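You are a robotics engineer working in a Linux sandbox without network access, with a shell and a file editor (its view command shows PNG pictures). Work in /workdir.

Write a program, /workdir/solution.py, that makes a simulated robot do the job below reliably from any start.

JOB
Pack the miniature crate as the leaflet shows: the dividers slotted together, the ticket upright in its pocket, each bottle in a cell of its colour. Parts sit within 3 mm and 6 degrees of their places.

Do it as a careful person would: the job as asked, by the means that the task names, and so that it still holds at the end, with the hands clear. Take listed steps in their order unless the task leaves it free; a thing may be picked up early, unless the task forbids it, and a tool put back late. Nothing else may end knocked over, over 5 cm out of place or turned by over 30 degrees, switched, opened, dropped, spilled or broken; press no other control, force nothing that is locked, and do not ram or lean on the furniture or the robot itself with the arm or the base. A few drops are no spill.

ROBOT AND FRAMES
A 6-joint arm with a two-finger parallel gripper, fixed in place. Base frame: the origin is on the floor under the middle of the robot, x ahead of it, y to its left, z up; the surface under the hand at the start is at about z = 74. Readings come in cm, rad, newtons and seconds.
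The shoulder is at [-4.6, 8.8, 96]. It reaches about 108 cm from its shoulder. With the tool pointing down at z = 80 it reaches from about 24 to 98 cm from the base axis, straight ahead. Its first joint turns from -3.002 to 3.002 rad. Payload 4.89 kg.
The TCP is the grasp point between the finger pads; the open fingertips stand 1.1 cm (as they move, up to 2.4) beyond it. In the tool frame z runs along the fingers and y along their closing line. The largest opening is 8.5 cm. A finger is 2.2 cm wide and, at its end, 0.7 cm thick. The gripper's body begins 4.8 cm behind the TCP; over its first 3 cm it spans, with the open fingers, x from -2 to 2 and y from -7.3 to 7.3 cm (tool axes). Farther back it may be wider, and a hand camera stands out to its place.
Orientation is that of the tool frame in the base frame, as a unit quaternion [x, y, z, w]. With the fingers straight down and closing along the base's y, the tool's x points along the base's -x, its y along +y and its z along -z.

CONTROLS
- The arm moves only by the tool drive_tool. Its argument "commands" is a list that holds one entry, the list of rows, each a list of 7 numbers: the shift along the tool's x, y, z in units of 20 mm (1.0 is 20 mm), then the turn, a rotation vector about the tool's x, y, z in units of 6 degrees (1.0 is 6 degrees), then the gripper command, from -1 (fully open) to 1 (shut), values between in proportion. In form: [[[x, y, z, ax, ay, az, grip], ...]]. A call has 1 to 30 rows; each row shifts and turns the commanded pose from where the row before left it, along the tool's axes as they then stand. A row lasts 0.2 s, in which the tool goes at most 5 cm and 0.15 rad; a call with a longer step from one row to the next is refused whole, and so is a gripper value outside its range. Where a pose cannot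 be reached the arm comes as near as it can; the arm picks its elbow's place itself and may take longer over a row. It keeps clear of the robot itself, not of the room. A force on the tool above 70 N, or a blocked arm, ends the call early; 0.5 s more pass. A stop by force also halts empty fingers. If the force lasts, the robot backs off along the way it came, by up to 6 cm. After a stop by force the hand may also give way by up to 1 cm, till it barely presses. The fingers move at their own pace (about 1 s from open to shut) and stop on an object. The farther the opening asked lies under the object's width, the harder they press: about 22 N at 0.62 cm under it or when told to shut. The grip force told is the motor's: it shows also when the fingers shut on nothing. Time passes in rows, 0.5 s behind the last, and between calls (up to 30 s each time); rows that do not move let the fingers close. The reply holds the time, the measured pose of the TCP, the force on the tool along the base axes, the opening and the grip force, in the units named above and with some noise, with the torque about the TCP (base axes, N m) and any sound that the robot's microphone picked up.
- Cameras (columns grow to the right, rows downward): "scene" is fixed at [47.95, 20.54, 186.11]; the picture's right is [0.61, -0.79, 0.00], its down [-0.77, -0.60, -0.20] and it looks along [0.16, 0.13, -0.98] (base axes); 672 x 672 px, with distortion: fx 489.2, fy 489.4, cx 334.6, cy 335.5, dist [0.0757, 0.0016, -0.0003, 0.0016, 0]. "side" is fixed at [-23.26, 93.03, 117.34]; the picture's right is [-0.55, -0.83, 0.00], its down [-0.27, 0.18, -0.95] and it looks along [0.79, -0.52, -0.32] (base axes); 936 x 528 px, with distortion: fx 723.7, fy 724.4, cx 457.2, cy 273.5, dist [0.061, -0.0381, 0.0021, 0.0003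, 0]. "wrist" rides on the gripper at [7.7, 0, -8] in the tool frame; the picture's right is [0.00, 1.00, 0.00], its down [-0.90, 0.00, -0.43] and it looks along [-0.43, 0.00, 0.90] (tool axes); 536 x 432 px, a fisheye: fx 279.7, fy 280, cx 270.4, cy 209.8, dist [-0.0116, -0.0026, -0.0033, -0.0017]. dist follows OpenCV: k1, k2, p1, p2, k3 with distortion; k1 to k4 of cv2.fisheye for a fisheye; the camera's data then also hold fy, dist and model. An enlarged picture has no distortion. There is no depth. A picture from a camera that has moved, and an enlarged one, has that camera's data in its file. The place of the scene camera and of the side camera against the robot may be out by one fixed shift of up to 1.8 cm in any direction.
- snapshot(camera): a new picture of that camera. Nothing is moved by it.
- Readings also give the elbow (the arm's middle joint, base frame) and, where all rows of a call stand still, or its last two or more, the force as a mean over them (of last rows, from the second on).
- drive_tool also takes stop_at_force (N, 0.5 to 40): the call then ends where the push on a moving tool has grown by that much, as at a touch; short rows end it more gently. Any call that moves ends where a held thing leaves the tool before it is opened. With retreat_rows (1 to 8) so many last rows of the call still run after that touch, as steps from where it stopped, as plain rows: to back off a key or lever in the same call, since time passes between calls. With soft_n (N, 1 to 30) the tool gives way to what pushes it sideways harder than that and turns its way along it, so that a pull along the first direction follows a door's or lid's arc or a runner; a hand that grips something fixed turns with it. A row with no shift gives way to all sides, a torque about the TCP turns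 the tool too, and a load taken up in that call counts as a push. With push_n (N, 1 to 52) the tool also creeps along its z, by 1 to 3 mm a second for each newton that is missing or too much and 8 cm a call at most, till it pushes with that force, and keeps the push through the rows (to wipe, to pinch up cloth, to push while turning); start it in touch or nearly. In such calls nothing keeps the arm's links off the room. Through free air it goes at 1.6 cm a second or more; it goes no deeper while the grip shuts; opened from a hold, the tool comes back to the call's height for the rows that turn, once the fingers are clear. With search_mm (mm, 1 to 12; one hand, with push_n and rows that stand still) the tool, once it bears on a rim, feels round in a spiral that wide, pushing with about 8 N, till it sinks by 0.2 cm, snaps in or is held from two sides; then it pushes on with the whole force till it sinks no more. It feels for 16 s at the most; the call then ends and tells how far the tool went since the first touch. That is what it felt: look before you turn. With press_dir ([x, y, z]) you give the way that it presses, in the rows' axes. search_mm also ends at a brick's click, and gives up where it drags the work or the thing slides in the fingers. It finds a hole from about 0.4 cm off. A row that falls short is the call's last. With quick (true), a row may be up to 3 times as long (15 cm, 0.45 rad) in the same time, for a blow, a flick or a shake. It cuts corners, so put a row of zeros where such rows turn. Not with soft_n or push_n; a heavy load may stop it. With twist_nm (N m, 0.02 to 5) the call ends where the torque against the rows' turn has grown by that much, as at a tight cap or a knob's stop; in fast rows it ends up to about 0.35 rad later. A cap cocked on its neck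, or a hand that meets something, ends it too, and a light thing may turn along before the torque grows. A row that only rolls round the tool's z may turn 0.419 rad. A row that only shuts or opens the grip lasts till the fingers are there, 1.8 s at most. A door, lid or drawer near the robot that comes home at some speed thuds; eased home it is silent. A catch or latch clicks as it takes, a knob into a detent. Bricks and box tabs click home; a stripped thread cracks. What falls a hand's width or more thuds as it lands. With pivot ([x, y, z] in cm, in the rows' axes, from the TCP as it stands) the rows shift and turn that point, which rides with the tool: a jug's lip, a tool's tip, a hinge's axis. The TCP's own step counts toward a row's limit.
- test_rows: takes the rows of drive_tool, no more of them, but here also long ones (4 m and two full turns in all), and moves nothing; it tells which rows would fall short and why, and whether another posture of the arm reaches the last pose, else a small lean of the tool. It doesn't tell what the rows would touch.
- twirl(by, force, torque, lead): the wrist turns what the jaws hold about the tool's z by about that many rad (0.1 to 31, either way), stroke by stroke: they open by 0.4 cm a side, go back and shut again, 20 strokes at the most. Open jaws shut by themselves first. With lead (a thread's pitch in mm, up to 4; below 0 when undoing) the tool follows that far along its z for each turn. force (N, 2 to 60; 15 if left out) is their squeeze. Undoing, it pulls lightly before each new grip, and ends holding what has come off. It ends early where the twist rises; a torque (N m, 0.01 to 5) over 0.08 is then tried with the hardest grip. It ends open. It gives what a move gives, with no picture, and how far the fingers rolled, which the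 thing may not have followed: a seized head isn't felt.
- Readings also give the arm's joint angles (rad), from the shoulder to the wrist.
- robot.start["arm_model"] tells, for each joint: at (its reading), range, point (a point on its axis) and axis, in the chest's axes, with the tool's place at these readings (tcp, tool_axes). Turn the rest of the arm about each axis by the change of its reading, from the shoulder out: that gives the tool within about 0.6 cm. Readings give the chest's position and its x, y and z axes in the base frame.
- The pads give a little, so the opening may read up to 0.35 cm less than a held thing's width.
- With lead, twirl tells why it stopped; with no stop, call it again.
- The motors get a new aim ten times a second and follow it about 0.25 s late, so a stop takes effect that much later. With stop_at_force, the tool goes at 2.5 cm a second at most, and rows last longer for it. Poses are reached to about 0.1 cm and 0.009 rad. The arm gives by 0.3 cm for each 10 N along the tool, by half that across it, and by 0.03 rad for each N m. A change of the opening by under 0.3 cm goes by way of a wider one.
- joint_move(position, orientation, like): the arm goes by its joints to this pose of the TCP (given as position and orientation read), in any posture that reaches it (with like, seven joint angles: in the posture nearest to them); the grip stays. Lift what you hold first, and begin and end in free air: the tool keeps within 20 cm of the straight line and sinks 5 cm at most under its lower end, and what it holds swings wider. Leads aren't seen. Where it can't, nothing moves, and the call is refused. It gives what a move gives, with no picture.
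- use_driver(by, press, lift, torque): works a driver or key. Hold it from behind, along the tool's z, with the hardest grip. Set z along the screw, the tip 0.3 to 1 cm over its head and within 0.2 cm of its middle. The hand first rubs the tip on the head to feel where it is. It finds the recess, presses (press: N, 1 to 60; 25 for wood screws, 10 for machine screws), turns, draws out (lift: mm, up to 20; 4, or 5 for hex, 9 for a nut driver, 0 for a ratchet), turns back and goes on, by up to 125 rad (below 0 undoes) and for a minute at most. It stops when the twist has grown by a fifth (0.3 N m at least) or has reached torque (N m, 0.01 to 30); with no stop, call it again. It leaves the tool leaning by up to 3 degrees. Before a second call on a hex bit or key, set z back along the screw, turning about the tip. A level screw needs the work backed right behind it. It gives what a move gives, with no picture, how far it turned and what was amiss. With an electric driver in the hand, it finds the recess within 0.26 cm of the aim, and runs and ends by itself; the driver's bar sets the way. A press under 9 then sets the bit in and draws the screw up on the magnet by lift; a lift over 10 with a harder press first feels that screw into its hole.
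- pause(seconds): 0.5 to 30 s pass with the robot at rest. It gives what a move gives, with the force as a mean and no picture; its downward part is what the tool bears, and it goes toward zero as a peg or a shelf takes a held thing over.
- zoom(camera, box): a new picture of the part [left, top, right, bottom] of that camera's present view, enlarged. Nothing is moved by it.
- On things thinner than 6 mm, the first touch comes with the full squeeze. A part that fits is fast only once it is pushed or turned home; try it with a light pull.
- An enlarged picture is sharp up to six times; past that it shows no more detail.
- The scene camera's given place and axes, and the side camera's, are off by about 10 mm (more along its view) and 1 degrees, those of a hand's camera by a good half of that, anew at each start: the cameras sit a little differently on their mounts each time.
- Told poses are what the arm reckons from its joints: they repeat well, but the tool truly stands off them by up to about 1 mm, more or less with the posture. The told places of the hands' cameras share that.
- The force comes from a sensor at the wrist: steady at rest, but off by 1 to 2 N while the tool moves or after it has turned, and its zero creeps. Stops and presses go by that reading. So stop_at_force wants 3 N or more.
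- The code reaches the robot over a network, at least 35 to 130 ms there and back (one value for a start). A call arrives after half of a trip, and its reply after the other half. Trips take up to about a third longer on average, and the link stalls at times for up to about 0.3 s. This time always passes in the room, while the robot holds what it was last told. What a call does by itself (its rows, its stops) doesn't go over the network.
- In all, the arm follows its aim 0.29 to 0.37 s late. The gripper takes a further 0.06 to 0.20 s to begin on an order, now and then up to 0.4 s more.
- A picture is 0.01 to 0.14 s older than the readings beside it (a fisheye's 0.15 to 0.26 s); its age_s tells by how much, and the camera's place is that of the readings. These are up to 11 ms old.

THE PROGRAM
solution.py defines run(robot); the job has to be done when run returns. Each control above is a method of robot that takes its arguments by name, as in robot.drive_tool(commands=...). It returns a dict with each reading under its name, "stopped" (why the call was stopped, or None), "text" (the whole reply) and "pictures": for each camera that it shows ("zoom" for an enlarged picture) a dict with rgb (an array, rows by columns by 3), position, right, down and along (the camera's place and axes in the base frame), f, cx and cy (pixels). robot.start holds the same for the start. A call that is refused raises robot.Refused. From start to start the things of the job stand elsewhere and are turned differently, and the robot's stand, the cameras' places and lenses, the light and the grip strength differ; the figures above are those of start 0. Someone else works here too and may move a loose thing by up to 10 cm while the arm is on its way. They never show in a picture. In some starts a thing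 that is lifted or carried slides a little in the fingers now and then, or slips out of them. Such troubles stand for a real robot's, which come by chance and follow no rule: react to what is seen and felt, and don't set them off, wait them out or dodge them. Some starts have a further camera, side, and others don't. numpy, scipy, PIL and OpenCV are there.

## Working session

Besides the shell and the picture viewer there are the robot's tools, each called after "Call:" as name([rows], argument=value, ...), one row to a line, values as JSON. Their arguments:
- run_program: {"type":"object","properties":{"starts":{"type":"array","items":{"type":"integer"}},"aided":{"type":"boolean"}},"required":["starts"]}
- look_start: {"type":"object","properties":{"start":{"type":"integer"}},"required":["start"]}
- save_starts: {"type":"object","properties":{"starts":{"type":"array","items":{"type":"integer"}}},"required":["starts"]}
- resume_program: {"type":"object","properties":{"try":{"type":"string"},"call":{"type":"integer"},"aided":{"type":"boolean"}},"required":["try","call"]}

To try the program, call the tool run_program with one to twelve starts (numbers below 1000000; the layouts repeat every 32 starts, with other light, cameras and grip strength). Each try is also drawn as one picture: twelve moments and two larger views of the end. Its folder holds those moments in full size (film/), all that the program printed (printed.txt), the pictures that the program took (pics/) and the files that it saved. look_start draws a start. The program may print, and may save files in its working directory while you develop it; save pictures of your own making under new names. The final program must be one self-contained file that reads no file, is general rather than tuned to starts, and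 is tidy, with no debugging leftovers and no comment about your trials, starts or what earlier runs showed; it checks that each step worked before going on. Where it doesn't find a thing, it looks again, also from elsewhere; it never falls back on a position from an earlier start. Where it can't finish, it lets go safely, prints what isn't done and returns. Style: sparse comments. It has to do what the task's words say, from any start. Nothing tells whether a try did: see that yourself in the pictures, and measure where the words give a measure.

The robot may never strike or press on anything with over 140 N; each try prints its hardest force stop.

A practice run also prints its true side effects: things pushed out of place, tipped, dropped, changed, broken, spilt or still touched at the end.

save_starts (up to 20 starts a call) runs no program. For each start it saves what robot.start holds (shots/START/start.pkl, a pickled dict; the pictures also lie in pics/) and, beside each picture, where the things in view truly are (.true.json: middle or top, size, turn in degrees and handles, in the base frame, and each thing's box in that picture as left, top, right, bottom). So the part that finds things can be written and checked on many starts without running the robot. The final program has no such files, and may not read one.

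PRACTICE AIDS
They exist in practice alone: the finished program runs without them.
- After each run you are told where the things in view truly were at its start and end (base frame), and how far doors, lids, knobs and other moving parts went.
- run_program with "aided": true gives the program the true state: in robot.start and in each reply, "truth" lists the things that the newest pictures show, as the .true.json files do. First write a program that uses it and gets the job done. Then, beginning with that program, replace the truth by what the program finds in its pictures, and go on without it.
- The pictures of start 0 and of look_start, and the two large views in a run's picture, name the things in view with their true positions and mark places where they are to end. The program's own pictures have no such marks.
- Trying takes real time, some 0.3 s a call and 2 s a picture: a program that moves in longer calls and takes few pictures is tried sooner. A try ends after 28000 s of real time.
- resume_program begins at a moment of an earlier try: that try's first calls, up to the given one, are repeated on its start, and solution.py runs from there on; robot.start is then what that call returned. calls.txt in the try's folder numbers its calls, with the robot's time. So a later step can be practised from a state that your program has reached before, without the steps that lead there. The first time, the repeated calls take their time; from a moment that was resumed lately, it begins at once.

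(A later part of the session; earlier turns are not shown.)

```bash
cd /workdir/dev; wc -l *.py; cat p1_base.py
```

```text
   10 build.py
   31 col.py
   34 e1.py
   20 ev.py
   58 lib0.py
   42 meas.py
   50 meas2.py
    3 mk.py
  320 p1_base.py
   95 p2_shapes.py
  390 p3_vision.py
  591 p4_job.py
    6 t1.py
   16 t2.py
   13 t3.py
   31 t4.py
   17 t5.py
   40 tools.py
 1767 total
"""Packs the miniature crate: dividers, ticket, then twelve bottles, as the leaflet shows.

Lengths are in cm, angles in rad. A tool pose is a position and a rotation matrix in the base frame.
"""
import copy
import itertools

import cv2
import numpy as np
from scipy import ndimage
from scipy.optimize import least_squares
from scipy.spatial.transform import Rotation

TABLE = 74.0
UP = np.array([0.0, 0.0, 1.0])
TOOL_DOWN = np.diag([-1.0, 1.0, -1.0])
FULL_OPEN = 8.5
CARRY_HEIGHT = TABLE + 11.3
HAND_CAMERA = np.array([7.7, 0.0, -8.0])


class Trouble(Exception):
    """A step that cannot be finished."""


class Mishap(Exception):
    """An attempt that went wrong and is worth making again."""


class Slipped(Mishap):
    """The held thing has left the fingers."""


def rot(vector):
    return cv2.Rodrigues(np.asarray(vector, float))[0]


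def turn_of(matrix):
    return Rotation.from_matrix(matrix).as_rotvec()


def wrap(angle, period=2 * np.pi):
    return (angle + period / 2) % period - period / 2


def unit(v):
    v = np.asarray(v, float)
    return v / (np.linalg.norm(v, axis=-1, keepdims=True) + 1e-12)


def heading(angle):
    return np.array([np.cos(angle), np.sin(angle), 0.0])


def bearing(v):
    return float(np.arctan2(v[1], v[0]))


def at_height(p, z):
    return np.array([p[0], p[1], z], float)


def flat_distance(a, b):
    return float(np.hypot(a[0] - b[0], a[1] - b[1]))


def tool(yaw, lean=0.0):
    """Fingers down, the hand camera looking towards yaw; a positive lean points the fingers that way too."""
    return rot(yaw * UP) @ TOOL_DOWN @ rot([0.0, -lean, 0.0])


class Pose:
    def __init__(self, p, R=None):
        self.p = np.array(p, float)
        self.R = np.eye(3) if R is None else np.array(R, float)

    def __call__(self, points):
        return np.asarray(points, float) @ self.R.T + self.p

    def __mul__(self, other):
        return Pose(self(other.p), self.R @ other.R)

    def inverse(self):
        return Pose(-self.p @ self.R, self.R.T)

    def shifted(self, by):
        return Pose(self.p + by, self.R)

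    def at(self, z):
        return Pose(at_height(self.p, z), self.R)

    def nudged(self, x):
        return self * Pose(x[:3], rot(x[3:6]))

    @property
    def yaw(self):
        return bearing(self.R[:, 0])


def standing(x, y, z, yaw):
    return Pose([x, y, z], rot(yaw * UP))


class Kinematics:
    """Closed-form joint angles of the arm, elbow up, to tell what is in reach."""

    def __init__(self, start):
        model = start["arm_model"]
        point, axis = np.array(model["point"]), np.array(model["axis"])
        chest = np.array(start["chest position"])
        self.foot = chest + point[0]
        normal = unit(axis[1])
        planar = lambda v: np.linalg.norm(v - (v @ normal) * normal)
        self.upper, self.fore = planar(point[3] - point[1]), planar(point[4] - point[3])
        wrist = point[5] + axis[5] * ((point[6] - point[5]) @ axis[5])
        self.side = (wrist - point[0]) @ normal
        self.knuckle = planar(wrist - point[4])
        self.hand = np.linalg.norm(np.array(model["tcp"]) - wrist)
        self.roll_limit = min(abs(np.array(model["range"][6])))

    def solve(self, pose):
        """Returns the first joint, the wrist roll and the reach to spare."""
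        z = pose.R[:, 2]
        wrist = pose.p - self.hand * z - self.foot
        swing = bearing(wrist) - np.arcsin(min(1.0, self.side / max(np.hypot(*wrist[:2]), 1e-6)))
        normal = heading(swing + np.pi / 2)
        link = unit(np.cross(normal, z))
        inner = wrist + self.knuckle * link - self.side * normal
        roll = np.arctan2(-link @ pose.R[:, 1], link @ pose.R[:, 0])
        span = np.linalg.norm(inner)
        return swing, roll, min(self.upper + self.fore - span, span - 25.0)

    def reaches(self, *poses, spare=1.0):
        for pose in poses:
            _, roll, left = self.solve(pose)
            if left < spare or abs(roll) > self.roll_limit - 0.08:
                return False
        return True

    def eased(self, pose):
        """The pose itself, or tilted outwards about the TCP just enough to come within reach."""
        axis = np.cross(unit(at_height(pose.p - self.foot, 0)), UP)
        for angle in np.arange(0, 0.9, 0.04):
            tilted = Pose(pose.p, rot(angle * axis) @ pose.R)
            if self.solve(tilted)[2] >= 1.2:
                return tilted
        return pose

    def split(self, pose):
        """An orientation as a tilt and a yaw, the yaw unwrapped as the wrist has to turn."""
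        axis = np.cross(-UP, pose.R[:, 2])
        tilt = unit(axis) * np.arctan2(np.linalg.norm(axis), -pose.R[2, 2])
        yaw = bearing(-(rot(-tilt) @ pose.R)[:, 0])
        swing, roll, _ = self.solve(pose)
        return np.r_[tilt[:2], swing - roll + wrap(yaw - swing + roll)]


class Arm:
    """Absolute moves on top of drive_tool's relative rows."""

    def __init__(self, robot):
        self.robot = robot
        self.kin = Kinematics(robot.start)
        self.opening = FULL_OPEN
        self.least_width = None
        self.note(robot.start)
        self.aim = self.pose

    def note(self, reply):
        self.reply = reply
        self.pose = Pose(reply["position"], Rotation.from_quat(reply["orientation"]).as_matrix())
        self.width = reply["width"]
        self.wrench = np.r_[reply.get("mean force", reply["wrist_force"]), np.array(reply["wrist_torque"]) * 100]
        return reply["stopped"]

    def drive(self, rows, **options):
        grip = float(np.clip(1 - 2 * self.opening / FULL_OPEN, -1, 1))
        return self.note(self.robot.drive_tool(commands=[[[*map(float, row), grip] for row in rows]], **options))

    def path(self, goals, step, last=None):
        """Poses along straight legs through the goals, easing in and out of each leg."""
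        poses, last = [], last or self.aim
        for goal in goals:
            a, b = self.kin.split(last), self.kin.split(goal)
            length = max(np.linalg.norm(goal.p - last.p) / step, np.linalg.norm(b - a) / 0.135)
            ramp = [0.3, 0.7] if length > 2 and step > 0.6 else []
            body = length - 2 * sum(ramp)
            count = int(max(1, np.ceil(body)))
            shares = np.array(ramp + [body / count + 1e-9] * count + ramp[::-1])
            for s in np.cumsum(shares) / shares.sum():
                c = a + s * (b - a)
                poses.append(Pose(last.p + s * (goal.p - last.p), rot([c[0], c[1], 0.0]) @ tool(c[2])))
            last = goal
        return poses

    def move(self, *goals, step=4.0, rest=0, touch=None, free=True):
        """Returns whether a touch of that many newtons ended the move."""
        poses = self.path(goals, step)
        poses += poses[-1:] * rest
        for part in np.array_split(np.arange(len(poses)), int(np.ceil(len(poses) / 30))):
            rows, begin = [], self.aim
            for i in part:
                delta = self.aim.inverse() * poses[i]
                rows.append(np.r_[delta.p / 2, turn_of(delta.R) / np.radians(6)].round(6))
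                self.aim = poses[i]
            stopped = self.drive(rows, **({"stop_at_force": touch} if touch else {}))
            miss = self.aim.inverse() * self.pose
            dbg('move', np.round(self.aim.p, 2), 'miss', np.round(self.pose.p - self.aim.p, 2), np.round(turn_of(miss.R), 3), 'F', self.wrench.round(1), 'w', self.width, self.reply['finger_force'], 't', self.reply['clock'], (stopped or '')[:70], touch or '', extra(self.reply))
            touched = bool(stopped) and "row's line" in stopped
            astray = np.linalg.norm(miss.p) > 1.5 or np.linalg.norm(turn_of(miss.R)) > 0.08
            if touched:
                way = unit(self.aim.p - begin.p)
                self.aim = self.aim.shifted(way * (way @ (self.pose.p - self.aim.p)))
            elif stopped or astray:
                self.aim = self.pose
            if self.least_width and (self.width < self.least_width or "left the tool" in (stopped or "")):
                self.least_width = None
                raise Slipped("it slipped out of the fingers")
            if touched:
                return True
            if stopped or astray:
                raise Mishap(stopped or "the arm fell short")
        if free and not touch:
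            self.trust_reading()
        return False

    def trust_reading(self):
        """In free air the reading tells where the commanded pose has drifted to."""
        miss = self.aim.inverse() * self.pose
        self.aim = self.aim.nudged(np.r_[0.7 * miss.p, 0.5 * turn_of(miss.R)])

    def fingers(self, opening):
        self.opening, self.least_width = opening, None
        self.drive([np.zeros(6)])
        dbg('fingers', opening, '->', self.width, self.reply['finger_force'], 'F', self.wrench.round(1), 't', self.reply['clock'], self.reply['stopped'] or '', extra(self.reply))
        return self.width


class View:
    """A picture with its camera."""

    def __init__(self, picture):
        self.rgb = picture["rgb"]
        axes = np.array([picture["right"], picture["down"], picture["along"]], float).T
        self.told = Pose(picture["position"], Rotation.from_matrix(axes).as_matrix())
        self.pose = self.told
        self.f = np.array([picture["f"], picture.get("fy", picture["f"])], float)
        self.c = np.array([picture["cx"], picture["cy"]], float)
        self.dist = np.array(picture.get("dist", np.zeros(5)), float)
        self.fisheye = picture.get("model") == "fisheye"

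    def corrected(self, error):
        view = copy.copy(self)
        view.pose = self.told.nudged(error)
        return view

    def project(self, points):
        q = (np.asarray(points, float) - self.pose.p) @ self.pose.R
        k = self.dist
        if self.fisheye:
            r = np.hypot(q[..., 0], q[..., 1]) + 1e-9
            t = np.arctan2(r, q[..., 2])
            t2 = t * t
            xy = q[..., :2] * (t * (1 + t2 * (k[0] + t2 * (k[1] + t2 * (k[2] + t2 * k[3])))) / r)[..., None]
        else:
            xy = q[..., :2] / np.maximum(q[..., 2:], 1e-3)
            if k.any():
                x, y = xy[..., 0], xy[..., 1]
                r2 = np.minimum(x * x + y * y, 1.5)
                gain = 1 + r2 * (k[0] + r2 * (k[1] + r2 * k[4]))
                xy = np.stack([x * gain + 2 * k[2] * x * y + k[3] * (r2 + 2 * x * x),
                               y * gain + k[2] * (r2 + 2 * y * y) + 2 * k[3] * x * y], -1)
        return xy * self.f + self.c

    def rays(self, pixels):
        pixels = np.asarray(pixels, float).reshape(-1, 1, 2)
        K = np.array([[self.f[0], 0, self.c[0]], [0, self.f[1], self.c[1]], [0, 0, 1]])
        if self.fisheye:
            xy = cv2.fisheye.undistortPoints(pixels, K, self.dist[:4])
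        else:
            xy = cv2.undistortPoints(pixels, K, self.dist)
        return unit(np.c_[xy.reshape(-1, 2), np.ones(len(pixels))] @ self.pose.R.T)

    def on_plane(self, pixels, z):
        rays = self.rays(pixels)
        return self.pose.p + rays * ((z - self.pose.p[2]) / rays[:, 2])[:, None]

    def sees(self, points, border=2):
        pixels = self.project(points)
        size = np.array(self.rgb.shape[1::-1])
        inside = ((pixels >= border) & (pixels <= size - 1 - border)).all(-1)
        if self.fisheye:
            inside &= np.linalg.norm(pixels - self.c, axis=-1) < 0.52 * size[0]
        return inside & ((np.asarray(points, float) - self.pose.p) @ self.pose.R[:, 2] > 0.5)


def sample(image, pixels):
    """Bilinear values of a float image at any array of pixels; NaN outside it."""
    flat = np.asarray(pixels, np.float32).reshape(-1, 2)
    grid = np.resize(flat, (len(flat) // 1024 + 1, 1024, 2))
    values = cv2.remap(image, grid, None, cv2.INTER_LINEAR, borderValue=(np.nan,) * 4)
    return values.reshape(-1, *image.shape[2:])[:len(flat)].reshape(np.shape(pixels)[:-1] + image.shape[2:])

#D
LOG = []
def dbg(*a):
    if not LOG: LOG.append(open('log.txt', 'w'))
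    print(*a, file=LOG[0], flush=True)

def extra(reply):
    known = ('clock', 'position', 'orientation', 'wrist_', 'width', 'finger_force', 'joint', 'elbow', 'chest', 'mean force', 'stopped')
    out = ' | '.join(l for l in reply['text'].split('\n') if not l.startswith(known))
    things = reply.get('truth')
    things = things.get('things') if isinstance(things, dict) else things
    if things and reply['finger_force'] > 5:
        t = min(things, key=lambda t: np.linalg.norm(np.array(t['centre']) - reply['position']))
        R = Rotation.from_quat(reply['orientation']).as_matrix()
        out += ' HELD %s %s tilt %s z %s' % (t['name'], np.round((np.array(t['centre']) - reply['position']) @ R, 2), t['tilt'], t['foot_top_z'])
    return out
#E
```

```bash
cd /workdir/dev; cat p2_shapes.py; cat p3_vision.py
```

```text
# Shapes. Convex pieces are given by their corners, obstacles by points on their skin.

def box(x, y, z):
    return np.array(list(itertools.product(x, y, z)), float)


def lathe(profile, sides=32):
    angle = np.arange(sides) * 2 * np.pi / sides
    return np.concatenate([np.c_[r * np.cos(angle), r * np.sin(angle), np.full(sides, z)] for z, r in profile])


def span(low, high, spacing=0.6):
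    return np.linspace(low, high, int(np.ceil((high - low) / spacing)) + 1)


class Plate:
    """A divider or the ticket. Its origin is the middle of its top edge, with x along that edge."""

    def __init__(self, name, length, height, thickness, tint, chamfer):
        self.name, self.length, self.height, self.thickness, self.tint = name, length, height, thickness, tint
        a, b = length / 2, thickness / 2
        self.corners = np.r_[box((-a, a), (-b, b), (0, 2 * chamfer - height)),
                             box((chamfer - a, a - chamfer), (-b, b), (-height,))]
        self.skin = box(span(-a, a), (-b, b), span(-height, 0, 0.75))

    def upper(self, depth):
        """The piece of it that lies within this depth of the top edge."""
        return [(np.maximum(self.corners, [-np.inf, -np.inf, -depth]), self.tint)]


LONG = Plate("long divider", 16.8, 6.0, 0.3, "wood", 0.3)
SHORT = Plate("short divider", 12.7, 6.0, 0.3, "wood", 0.3)
TICKET = Plate("ticket", 5.6, 6.6, 0.2, "ticket", 0.0)

# The crate's origin is on the table under its middle; its pocket is on the -y side.
CRATE_HALF = np.array([8.74, 6.69])
RIM, FLOOR, PITCH, WALL = 5.35, 0.4, 4.1, 0.7
GRID_TOP = FLOOR + LONG.height
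CRATE = box((-CRATE_HALF[0], CRATE_HALF[0]), (-CRATE_HALF[1], CRATE_HALF[1]), (0, RIM))
POCKET_Y, POCKET_FLOOR, POCKET_TOP = -6.86, 1.2, 3.45
POCKET_LIP = box(span(-2.8, 2.8), (-7.15,), (POCKET_TOP,))
CRATE_SKIN = np.concatenate([np.r_[box(span(-x, x), (-y, y), (1.5, 3.5, RIM)), box((-x, x), span(-y, y), (1.5, 3.5, RIM))]
                             for x, y in (CRATE_HALF, CRATE_HALF - WALL)] + [POCKET_LIP])
CELLS = [np.array([(column - 1.5) * PITCH, (1 - row) * PITCH, FLOOR]) for row in range(3) for column in range(4)]

# The rack's slots run along its x; the first holds the ticket.
RACK_FLOOR, RACK_TOP = 0.6, 2.0
RACK = box((-4.7, 4.7), (-11.5, 11.5), (0, RACK_TOP))
RACK_SKIN = box(span(-4.7, 4.7), span(-11.5, 11.5), (RACK_TOP,))

# A bottle's origin is the middle of its foot.
BOTTLE_R, BOTTLE_H, CAP_R, CAP_FOOT = 1.75, 9.8, 0.97, 7.65
BODY = lathe([(0, 1.55), (0.25, BOTTLE_R), (6.0, BOTTLE_R), (7.3, 0.85)])
CAP = lathe([(CAP_FOOT, CAP_R), (BOTTLE_H, CAP_R)])
BOTTLE_SKIN = lathe([(z, BOTTLE_R) for z in span(0, 6, 1)] + [(6.7, 1.3)] + [(z, CAP_R) for z in span(7.4, BOTTLE_H)], 16)
COLOURS = ("red", "blue", "white")

# The leaflet's origin is the middle of the discs in its view from above; it leans back towards +y.
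LEAFLET_LEAN, DISC_PITCH, DISC_RISE = 0.52, 2.08, 4.8
LEAFLET_SKIN = box(span(-35, 8, 1.2), (0,), span(-DISC_RISE, 26, 1.2)) @ rot([-LEAFLET_LEAN, 0, 0]).T


def fingertip(opening):
    """How far the fingertips stand beyond the TCP."""
    return np.sqrt(32.66 - (opening / 2 - 0.6) ** 2) - 3.315


def hand_boxes(opening):
    """The half of the hand on the tool's +y side, as boxes: lowest and highest corner."""
    pad, tip = opening / 2, fingertip(opening)
    return np.array([[(-1.1, pad, tip - 0.8), (1.1, pad + 0.75, tip)],
                     [(-1.1, pad, tip - 3.9), (1.1, pad + 1.35, tip - 0.8)],
                     [(-1.9, pad, -4.8), (1.9, pad + 3.05, tip - 3.9)],
                     [(-2.0, -1, -9.5), (2.0, 6.4 + opening / 9, -4.8)],
                     [(-4.0, -1, -21), (4.0, 4.2, -7.5)],
                     [(3.0, -1, -12.5), (10.4, 1.6, -7.0)],
                     [(-6.5, -1, -32), (6.5, 6.5, -21)]])


def hand_pieces(opening):
    return [box(*corners.T) * [1, side, 1] for corners in hand_boxes(opening) for side in (1, -1)]


def clearance(pose, opening, obstacles):
    """The hand's distance from the obstacles and the table, 3 at the most."""
    local = pose.inverse()(obstacles)
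    local = local[(abs(local - [2, 0, -14]) < [12, 11, 20]).all(1)]
    local[:, 1] = abs(local[:, 1])
    boxes = hand_boxes(opening)
    gaps = np.maximum(boxes[:, None, 0] - local, local - boxes[:, None, 1]).max(2)
    upward = pose.R[2] * [1, -np.sign(pose.R[2, 1]), 1]
    lowest = pose.p[2] + (boxes * upward).min(1).sum(1).min()
    return min(gaps.min(initial=3.0), lowest - TABLE)


# Seeing

# Mixes of red, green and blue (each over the table's) that are high on one material and zero on the table.
TINTS = {"dark": (-1 / 3, -1 / 3, -1 / 3), "wood": (1, -1, 0), "ticket": (-1.2, 2.2, -1), "gold": (0, 1, -1),
         "red": (1, -1, 0), "blue": (-0.5, -0.5, 1), "white": (-1, -1, 2)}
LEAST_STEP = {"dark": 0.15, "wood": 0.04, "ticket": 0.12, "gold": 0.1, "red": 0.1, "blue": 0.06, "white": 0.06}


def table_colour(view, centre, near, far):
    """The commonest bright colour of the table top in a ring round a point."""
    grid = np.mgrid[-far:far:1.0, -far:far:1.0, 0:1].reshape(3, -1).T
    points = at_height(centre, TABLE) + grid[(np.hypot(*grid.T[:2]) >= near) & (np.hypot(*grid.T[:2]) <= far)]
    smooth = cv2.GaussianBlur(view.rgb.astype(np.float32), (0, 0), 1.5)
    colours = sample(smooth, view.project(points[view.sees(points)])) + 1
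    if len(colours) < 50:
        return None
    colours = colours[colours[:, 1] >= 0.5 * np.percentile(colours[:, 1], 80)]
    hue = np.log(colours[:, [0, 2]] / colours[:, 1:2])
    trials = hue[::len(hue) // 300 + 1]
    alike = np.linalg.norm(hue[None] - trials[:, None], axis=2) < 0.02
    return np.median(colours[alike[alike.sum(1).argmax()]], axis=0)


class Picture(View):
    """A view whose colours are measured against the table's."""

    def __init__(self, picture, table, error):
        super().__init__(picture)
        self.pose = self.told.nudged(error)
        self.colour = cv2.GaussianBlur(self.rgb.astype(np.float32), (0, 0), 0.9) / np.float32(table)
        self.cache = {}
        self.hand = []

    def tint(self, name):
        if name not in self.cache:
            self.cache[name] = self.colour @ np.float32(TINTS[name])
        return self.cache[name]

    def mask(self, name):
        if "masks" not in self.cache:
            r, g, b = np.log(self.colour + 0.025).transpose(2, 0, 1)
            warm, cool, lit = r - g, b - g, self.colour.max(2) > 0.18
            glare = (self.rgb[..., 0] > 248) & (self.rgb[..., 1] > 225) & (cool < 0.02)
            glare |= cv2.morphologyEx(np.uint8(self.rgb.min(2) > 215) & np.uint8(self.rgb[..., :2].min(2) > 250),
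                                      cv2.MORPH_OPEN, np.ones((5, 5))) > 0
            masks = {"dark": (g < -0.45) & (abs(warm + 0.05) < 0.15) & (cool > 0.08) & (cool < 0.42),
                     "red": lit & (warm > 0.55) & (cool > -0.45),
                     "blue": lit & (cool > 0.45) & (warm < 0.1),
                     "white": (g > -0.45) & (cool > 0.045) & (cool < 0.3) & (abs(warm + 0.03) < 0.1),
                     "gold": lit & (cool < -0.45) & (warm < 0.05 - 0.36 * cool) & (warm > -0.12) | glare,
                     "ticket": lit & (cool < -0.35) & (warm < -0.22 * cool),
                     "wood": lit & (warm > 0.08) & (warm < 0.55) & (cool < -0.03) & (cool > -2.2 * warm),
                     "table": (g > -1.2) & (abs(warm) < 0.06) & (abs(cool) < 0.06)}
            self.cache["masks"] = {key: value.astype(np.float32) for key, value in masks.items()}
        return self.cache["masks"][name]

    def share(self, name, points):
        """How much of the given points shows that material."""
        values = sample(self.mask(name), self.project(points))
        return np.nan_to_num(values).mean(-1)

    def from_above(self, name, centre, z, half, cell):
        """A material's mask as a map of the plane at height z; the first index is x."""
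        steps = np.arange(-half, half + 1e-6, cell)
        grid = np.stack(np.meshgrid(centre[0] + steps, centre[1] + steps, [z], indexing="ij"), -1)[:, :, 0]
        return np.nan_to_num(sample(self.mask(name), self.project(grid))) * self.sees(grid), grid


def hull_order(view, points):
    rays = unit(points - view.pose.p)
    axis = unit(rays.mean(0))
    across = unit(np.cross(axis, view.pose.R[:, 0]))
    flat = np.c_[rays @ across, rays @ np.cross(axis, across)] / np.maximum(rays @ axis, 0.05)[:, None]
    return cv2.convexHull(np.float32(flat * 1000), returnPoints=False)[:, 0]


def outline(view, corners, spacing):
    """Points on a convex piece's silhouette, and the outward directions there."""
    ring = corners[hull_order(view, corners)]
    points, outward = [], []
    for a, b in zip(ring, np.roll(ring, -1, axis=0)):
        normal = unit(np.cross(b - a, a - view.pose.p))
        normal *= np.sign(normal @ (a - corners.mean(0)))
        count = int(np.linalg.norm(b - a) / spacing) + (3 if len(corners) < 20 else 1)
        points.append(a + np.outer((np.arange(count) + 1) / (count + 1), b - a))
        outward.append(np.tile(normal, (count, 1)))
    return np.concatenate(points), np.concatenate(outward)


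def covered(view, points, corners, margin=0.0):
    """Which points lie, for this camera, within a convex piece's silhouette."""
    ring = corners[hull_order(view, corners)] - view.pose.p
    normals = unit(np.cross(ring, np.roll(ring, -1, axis=0)))
    normals *= np.sign(normals @ ring.mean(0))[:, None]
    return ((points - view.pose.p) @ normals.T > -margin * np.linalg.norm(points - view.pose.p, axis=-1)[..., None]
            / np.linalg.norm(ring.mean(0))).all(-1)


def hidden(view, points, cover=()):
    """Which points the hand or the given pieces hide."""
    return np.any([np.zeros(len(points), bool)] + [covered(view, points, piece, 0.12) for piece in [*view.hand, *cover]], 0)


def in_sight(view, pose, points, tint):
    return ~hidden(view, points)


def edge_planes(view, points, outward, tint, reach):
    """Seeks the material's edge across each outline point. Returns which were found, and for those
    the normals (camera axes) of the planes through the camera and the edge."""
    steps = np.linspace(-1, 1, 2 * int(np.clip(reach / 0.012, 12, 60)) + 1) * (reach + 0.06)
    line = points[:, None] + steps[None, :, None] * outward[:, None]
    profile = sample(view.tint(tint), view.project(line))
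    profile[~view.sees(line)] = np.nan
    gap = max(1, int(round(0.05 / (steps[1] - steps[0]))))
    drop = np.nan_to_num(profile[:, :-2 * gap] - profile[:, 2 * gap:])
    if tint != "dark":
        drop *= profile[:, 2 * gap:] < 0.75 * profile[:, :-2 * gap]
    best = np.clip((drop * np.exp(-0.3 * (steps[gap:-gap] / reach) ** 2)).argmax(1), 1, drop.shape[1] - 2)
    before, peak, after = (drop[np.arange(len(drop)), best + k] for k in (-1, 0, 1))
    shift = np.clip(0.5 * (before - after) / np.minimum(before - 2 * peak + after, -1e-6), -1, 1)
    edge = points + outward * (steps[best + gap] + shift * (steps[1] - steps[0]))[:, None]
    ray = unit(edge - view.pose.p)
    normal = unit(outward - ray * (outward * ray).sum(1)[:, None])
    found = peak > LEAST_STEP[tint] * 0.6
    return found, normal[found] @ view.pose.R


def settle(residuals, x, sigma, scale):
    """Robust Gauss-Newton; sigma is the prior spread of x about zero, and zero holds a value fixed."""
    free = np.flatnonzero(sigma)
    x = x.copy()
    for _ in range(6):
        r = residuals(x)
        J = np.stack([(residuals(x + 1e-4 * np.eye(len(x))[i]) - r) / 1e-4 for i in free], 1)
        weight = 1 / (1 + (r / scale) ** 2) ** 2 / 0.05 ** 2
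        prior = 1 / sigma[free] ** 2
        x[free] -= np.linalg.solve(J.T @ (J * weight[:, None]) + np.diag(prior), J.T @ (weight * r) + prior * x[free])
    return x


class Fit:
    """Moves a model until its outline lies on the edges in the views. With camera_sigma, the
    views' common mounting error is found as well."""

    def __init__(self, views, pieces, pose, sigma, reaches, keep=None, camera_sigma=np.zeros(6), error=None):
        x = np.r_[np.zeros(6), np.zeros(6) if error is None else error]
        sigma = np.r_[sigma, camera_sigma].astype(float)
        eye = (lambda view, x: view.pose) if error is None else (lambda view, x: view.told.nudged(x[6:]))
        self.support, self.marks = 0.0, []
        for reach in reaches:
            marks, tried, now = [], 0, pose.nudged(x[:6])
            for view in views:
                view = copy.copy(view)
                view.pose = eye(view, x)
                for corners, tint in pieces:
                    points, outward = outline(view, now(corners), 0.35)
                    use = view.sees(points, 4) & (keep(view, now, points, tint) if keep else True)
                    if use.any():
                        found, normals = edge_planes(view, points[use], outward[use], tint, reach)
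                        marks.append((view, now.inverse()(points[use][found]), normals))
                        tried += use.sum()
            if sum(len(mark[1]) for mark in marks) < 6:
                self.support = 0.0
                break

            def residuals(x):
                model = pose.nudged(x[:6])
                return np.concatenate([((eye(view, x).inverse() * model)(points) * normals).sum(1)
                                       for view, points, normals in marks])

            x = settle(residuals, x, sigma, max(0.06, reach / 2))
            close = abs(residuals(x)) < 0.07
            self.support = close.sum() / tried
            self.marks = np.concatenate([mark[1] for mark in marks])[close]
            #D
            self.debug = (marks, residuals(x))
            #E
        self.pose, self.shift, self.error = pose.nudged(x[:6]), x[:6], x[6:]


def find_crate(view, centre, half):
    """The dark rectangle of the crate's size with the table all round it, or None."""
    cell = 0.5
    dark, grid = view.from_above("dark", centre, TABLE + RIM - 1, half, cell)
    table, _ = view.from_above("table", centre, TABLE + RIM - 1, half, cell)
    x, y = np.mgrid[-34:35, -34:35] * cell
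    best = (0.62, None)
    for yaw in np.arange(0, np.pi, np.pi / 30):
        u, v = x * np.cos(yaw) + y * np.sin(yaw), y * np.cos(yaw) - x * np.sin(yaw)
        beyond = np.maximum(abs(u) - CRATE_HALF[0], abs(v) - CRATE_HALF[1])
        inside, ring = np.float32(beyond < -0.3), np.float32((beyond > 0.8) & (beyond < 3.5))
        blur = lambda image, kernel: cv2.filter2D(np.float32(image), -1, kernel / kernel.sum(), borderType=0)
        score = blur(dark, inside) ** 2 * (1 - blur(dark, ring)) * np.minimum(1, 0.4 + 1.2 * blur(table, ring))
        i = np.unravel_index(score.argmax(), score.shape)
        if score[i] > best[0]:
            best = (score[i], standing(*grid[i][:2], TABLE, yaw))
    return best[1]


def crate_edges(view, crate, points, tint):
    """The rim's edges against the table, away from the pocket on either side."""
    x, y, z = crate.inverse()(points).T
    eye = crate.inverse()(view.pose.p)
    clear = np.where(abs(x) > CRATE_HALF[0] - 0.01, CRATE_HALF[0] - eye[0] * np.sign(x), CRATE_HALF[1] - eye[1] * np.sign(y))
    return (z > RIM - 0.01) & (clear > 1.0) & ((abs(x) > 4.2) | (clear > 5.0))


def read_leaflet(view, crate):
    """The colours in the leaflet's view from above, as rows from the back, and the leaflet's pose; or None."""
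    count, _, stats, centres = cv2.connectedComponentsWithStats(np.uint8(view.mask("gold")))
    centres = centres[1:][stats[1:, 4] >= 8]
    if not 12 <= len(centres) <= 400:
        return None
    cells = np.array([(c, r) for r in range(3) for c in range(4)], float)
    angle = np.arange(16) * np.pi / 8
    rings = cells[:, None] + 0.345 * np.c_[np.cos(angle), np.sin(angle)]
    best = (0.8, None)
    for corner in centres:
        near = centres[np.argsort(np.linalg.norm(centres - corner, axis=1))[1:6]] - corner
        for right, down in itertools.permutations(near, 2):
            if right[0] * down[1] - right[1] * down[0] < 0.6 * np.linalg.norm(right) * np.linalg.norm(down):
                continue
            guess = corner + cells @ [right, down]
            gaps = np.linalg.norm(guess[:, None] - centres, axis=2)
            if gaps.min(1).max() > 0.6 * np.linalg.norm(right) or len(set(gaps.argmin(1))) < 12:
                continue
            dots = centres[gaps.argmin(1)]
            H = cv2.findHomography(cells, dots)[0]
            if H is None:
                continue
            warp = lambda p: cv2.perspectiveTransform(p.reshape(-1, 1, 2), H).reshape(p.shape)
            spots = view.on_plane(dots, TABLE + 4)
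            upright = flat_distance(spots[:4].mean(0), crate.p) > flat_distance(spots[8:].mean(0), crate.p)
            if not upright or abs(warp(cells) - dots).max() > 0.1 * np.linalg.norm(right):
                continue
            shares = np.nan_to_num([sample(view.mask(colour), warp(rings)).mean(1) for colour in COLOURS])
            if shares.max(0).mean() > best[0] and shares.max(0).min() > 0.55:
                row = view.on_plane(dots[4:8], TABLE + DISC_RISE * np.cos(LEAFLET_LEAN))
                if abs(np.linalg.norm(row[3] - row[0]) / (3 * DISC_PITCH) - 1) < 0.25:
                    pose = standing(*row.mean(0), bearing(row[3] - row[0]))
                    best = (shares.max(0).mean(), ([COLOURS[i] for i in shares.argmax(0)], pose))
    return best[1]


def colourful_patch(view):
    """The box round the places where red, blue, gold and paper lie close together: the leaflet's drawings."""
    size = int(view.f[0] * 0.16) | 1
    near = [cv2.blur(view.mask(name), (size, size)) > least for name, least in (("red", 0.002), ("white", 0.25))]
    near.append(cv2.blur(view.mask("table"), (size, size)) < 0.3)
    count, _, stats, _ = cv2.connectedComponentsWithStats(cv2.dilate(np.uint8(np.all(near, 0)), np.ones((size, size))))
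    return [(x, y, x + w, y + h) for x, y, w, h, _ in sorted(stats[1:], key=lambda s: -s[4])[:3]]


def silhouette(view, pieces, shrink=1):
    image = np.zeros((view.rgb.shape[0] // shrink, view.rgb.shape[1] // shrink), np.uint8)
    for corners in pieces:
        pixels = np.clip((view.project(corners) + 0.5) / shrink - 0.5, -4000, 4000)
        cv2.fillConvexPoly(image, cv2.convexHull(np.int32(pixels * 8)), 1, shift=3)
    return image


def find_wood(view, crate):
    """The middle of the largest patch of wood on the table, or None."""
    wood, grid = view.from_above("wood", crate.p, TABLE + 3, 70, 0.5)
    score = cv2.blur(np.float32(wood), (41, 41))
    i = np.unravel_index(score.argmax(), score.shape)
    near = (np.linalg.norm(grid - grid[i], axis=-1) < 16) & (wood > 0.5)
    return grid[near].mean(0) if score[i] > 0.25 else None


def find_rack(view, centre, parts):
    """The pose at which the rack, with these parts in it, best covers the wood in the picture, or None."""
    size = (view.rgb.shape[1] // 3, view.rgb.shape[0] // 3)
    small = lambda name: cv2.resize(view.mask(name), size, interpolation=cv2.INTER_AREA)
    gain = np.maximum(small("wood"), small("ticket")) - small("table")
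    yellow = small("ticket")
    pieces = [part.slot(part.plate.corners) for part in parts] + [RACK]
    tickets = [part.slot(TICKET.corners) for part in parts if part.plate is TICKET]

    def score(x):
        rack = standing(x[0], x[1], TABLE, x[2])
        whole, ticket = (silhouette(view, map(rack, group), 3) for group in (pieces, tickets))
        return (gain * whole).sum() + 2 * (yellow * ticket).sum(), whole.sum()

    def climb(x, steps):
        top = score(x)[0]
        for step in steps:
            moves = np.r_[np.eye(3), -np.eye(3)] * [step, step, step / 10]
            for _ in range(12):
                value, there = max(((score(x + move)[0], x + move) for move in moves), key=lambda t: t[0])
                if value <= top:
                    break
                top, x = value, there
        return top, x

    tops = sorted((climb(np.r_[centre[:2], yaw], (2.0, 1.0)) for yaw in np.arange(12) * np.pi / 6), key=lambda t: -t[0])
    top, x = max((climb(x, (1.0, 0.5, 0.25, 0.12, 0.06)) for _, x in tops[:3]), key=lambda t: t[0])
    #D
    dbg('rack score', top / max(1, score(x)[1]), np.round(x, 2), np.degrees(x[2]))
    #E
    return standing(x[0], x[1], TABLE, x[2]) if top > 0.7 * max(1, score(x)[1]) else None


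class Part:
    """A plate with its slot in the rack and its seat in the crate."""

    def __init__(self, plate, slot, x, y, yaw=0.0):
        self.plate, self.name, self.skin = plate, plate.name, plate.skin
        self.widths = (plate.thickness - 0.12, plate.thickness + 0.15)
        self.slot = Pose([0, 4.0 * slot - 10, RACK_FLOOR + plate.height])
        self.seat = standing(x, y, (POCKET_FLOOR if plate is TICKET else FLOOR) + plate.height, yaw)
        self.pose = None
        self.place = "rack"


class Bottle:
    skin = BOTTLE_SKIN
    widths = (1.6, 2.2)

    def __init__(self, colour, pose, score=0.0):
        self.colour, self.pose, self.score = colour, pose, score
        self.name = colour + " bottle"
        self.failures = 0

    @property
    def upright(self):
        return self.pose.R[2, 2] > 0.9

    @property
    def middle(self):
        return self.pose([0, 0, BOTTLE_H / 2])

    @property
    def pieces(self):
        return [(CAP, "gold"), (BODY, self.colour)]


def bottle_edges(view, pose, points, tint):
    return ~hidden(view, points, [] if tint == "gold" else [pose(CAP)])


def cap_shows(view, pose):
    return view.share("gold", pose(lathe([(BOTTLE_H, 0.2), (BOTTLE_H, 0.5)], 8))) > 0.6


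def lying(cap, yaw):
    """The pose of a bottle on its side, from the middle of its cap and the way that it points."""
    foot = at_height(cap, TABLE + BOTTLE_R) - heading(yaw) * (CAP_FOOT + BOTTLE_H) / 2
    return Pose(foot, rot(yaw * UP) @ rot([0, np.pi / 2, 0]))


def judge_bottle(view, pose):
    """How well a bottle at this pose explains the picture, and its colour."""
    body = pose(lathe([(z, 1.4) for z in (1.5, 3, 4.5, 5.5, 6.2)], 10))
    cap = pose(lathe([(z, 0.6) for z in (8.2, 8.8, 9.4)], 6))
    body = body[~covered(view, body, pose(CAP), 0.15)]
    if len(body) < 5 or not view.sees(cap).all():
        return 0.0, None
    shares = [view.share(colour, body) for colour in COLOURS]
    colour = COLOURS[int(np.argmax(shares))]
    points, outward = outline(view, pose(BODY[::2]), 0.7)
    spill = view.share(colour, points + 0.7 * outward)
    points, outward = outline(view, pose(CAP[::2]), 0.7)
    spill = max(spill, view.share("gold", points + 0.5 * outward))
    return max(shares) * view.share("gold", cap) * (1 - 0.8 * spill), colour


def find_bottles(view, crate):
    """All bottles on the table in a picture, standing or lying, found from their gold caps."""
    _, _, stats, centres = cv2.connectedComponentsWithStats(np.uint8(view.mask("gold")))
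    bottles = []
    for area, centre in zip(stats[1:, 4], centres[1:]):
        if area < 8 or view.rays(centre)[0, 2] > -0.25:
            continue
        foot = at_height(view.on_plane(centre, TABLE + (CAP_FOOT + BOTTLE_H) / 2)[0], TABLE)
        expected = cv2.contourArea(cv2.convexHull(np.float32(view.project(foot + CAP))))
        if not 0.25 < area / max(expected, 1) < 1.7:
            continue
        trials = [Pose(foot)]
        if judge_bottle(view, trials[0])[0] < 0.75:
            cap = view.on_plane(centre, TABLE + BOTTLE_R)[0]
            trials += [lying(cap, yaw) for yaw in np.arange(36) * np.pi / 18]
        (score, colour), pose = max(((judge_bottle(view, pose), pose) for pose in trials), key=lambda t: t[0][0])
        bottle = Bottle(colour, pose, score)
        if score > 0.42 and (abs(crate.inverse()(bottle.middle)[:2]) > CRATE_HALF).any():
            bottles.append(bottle)
    return bottles
```

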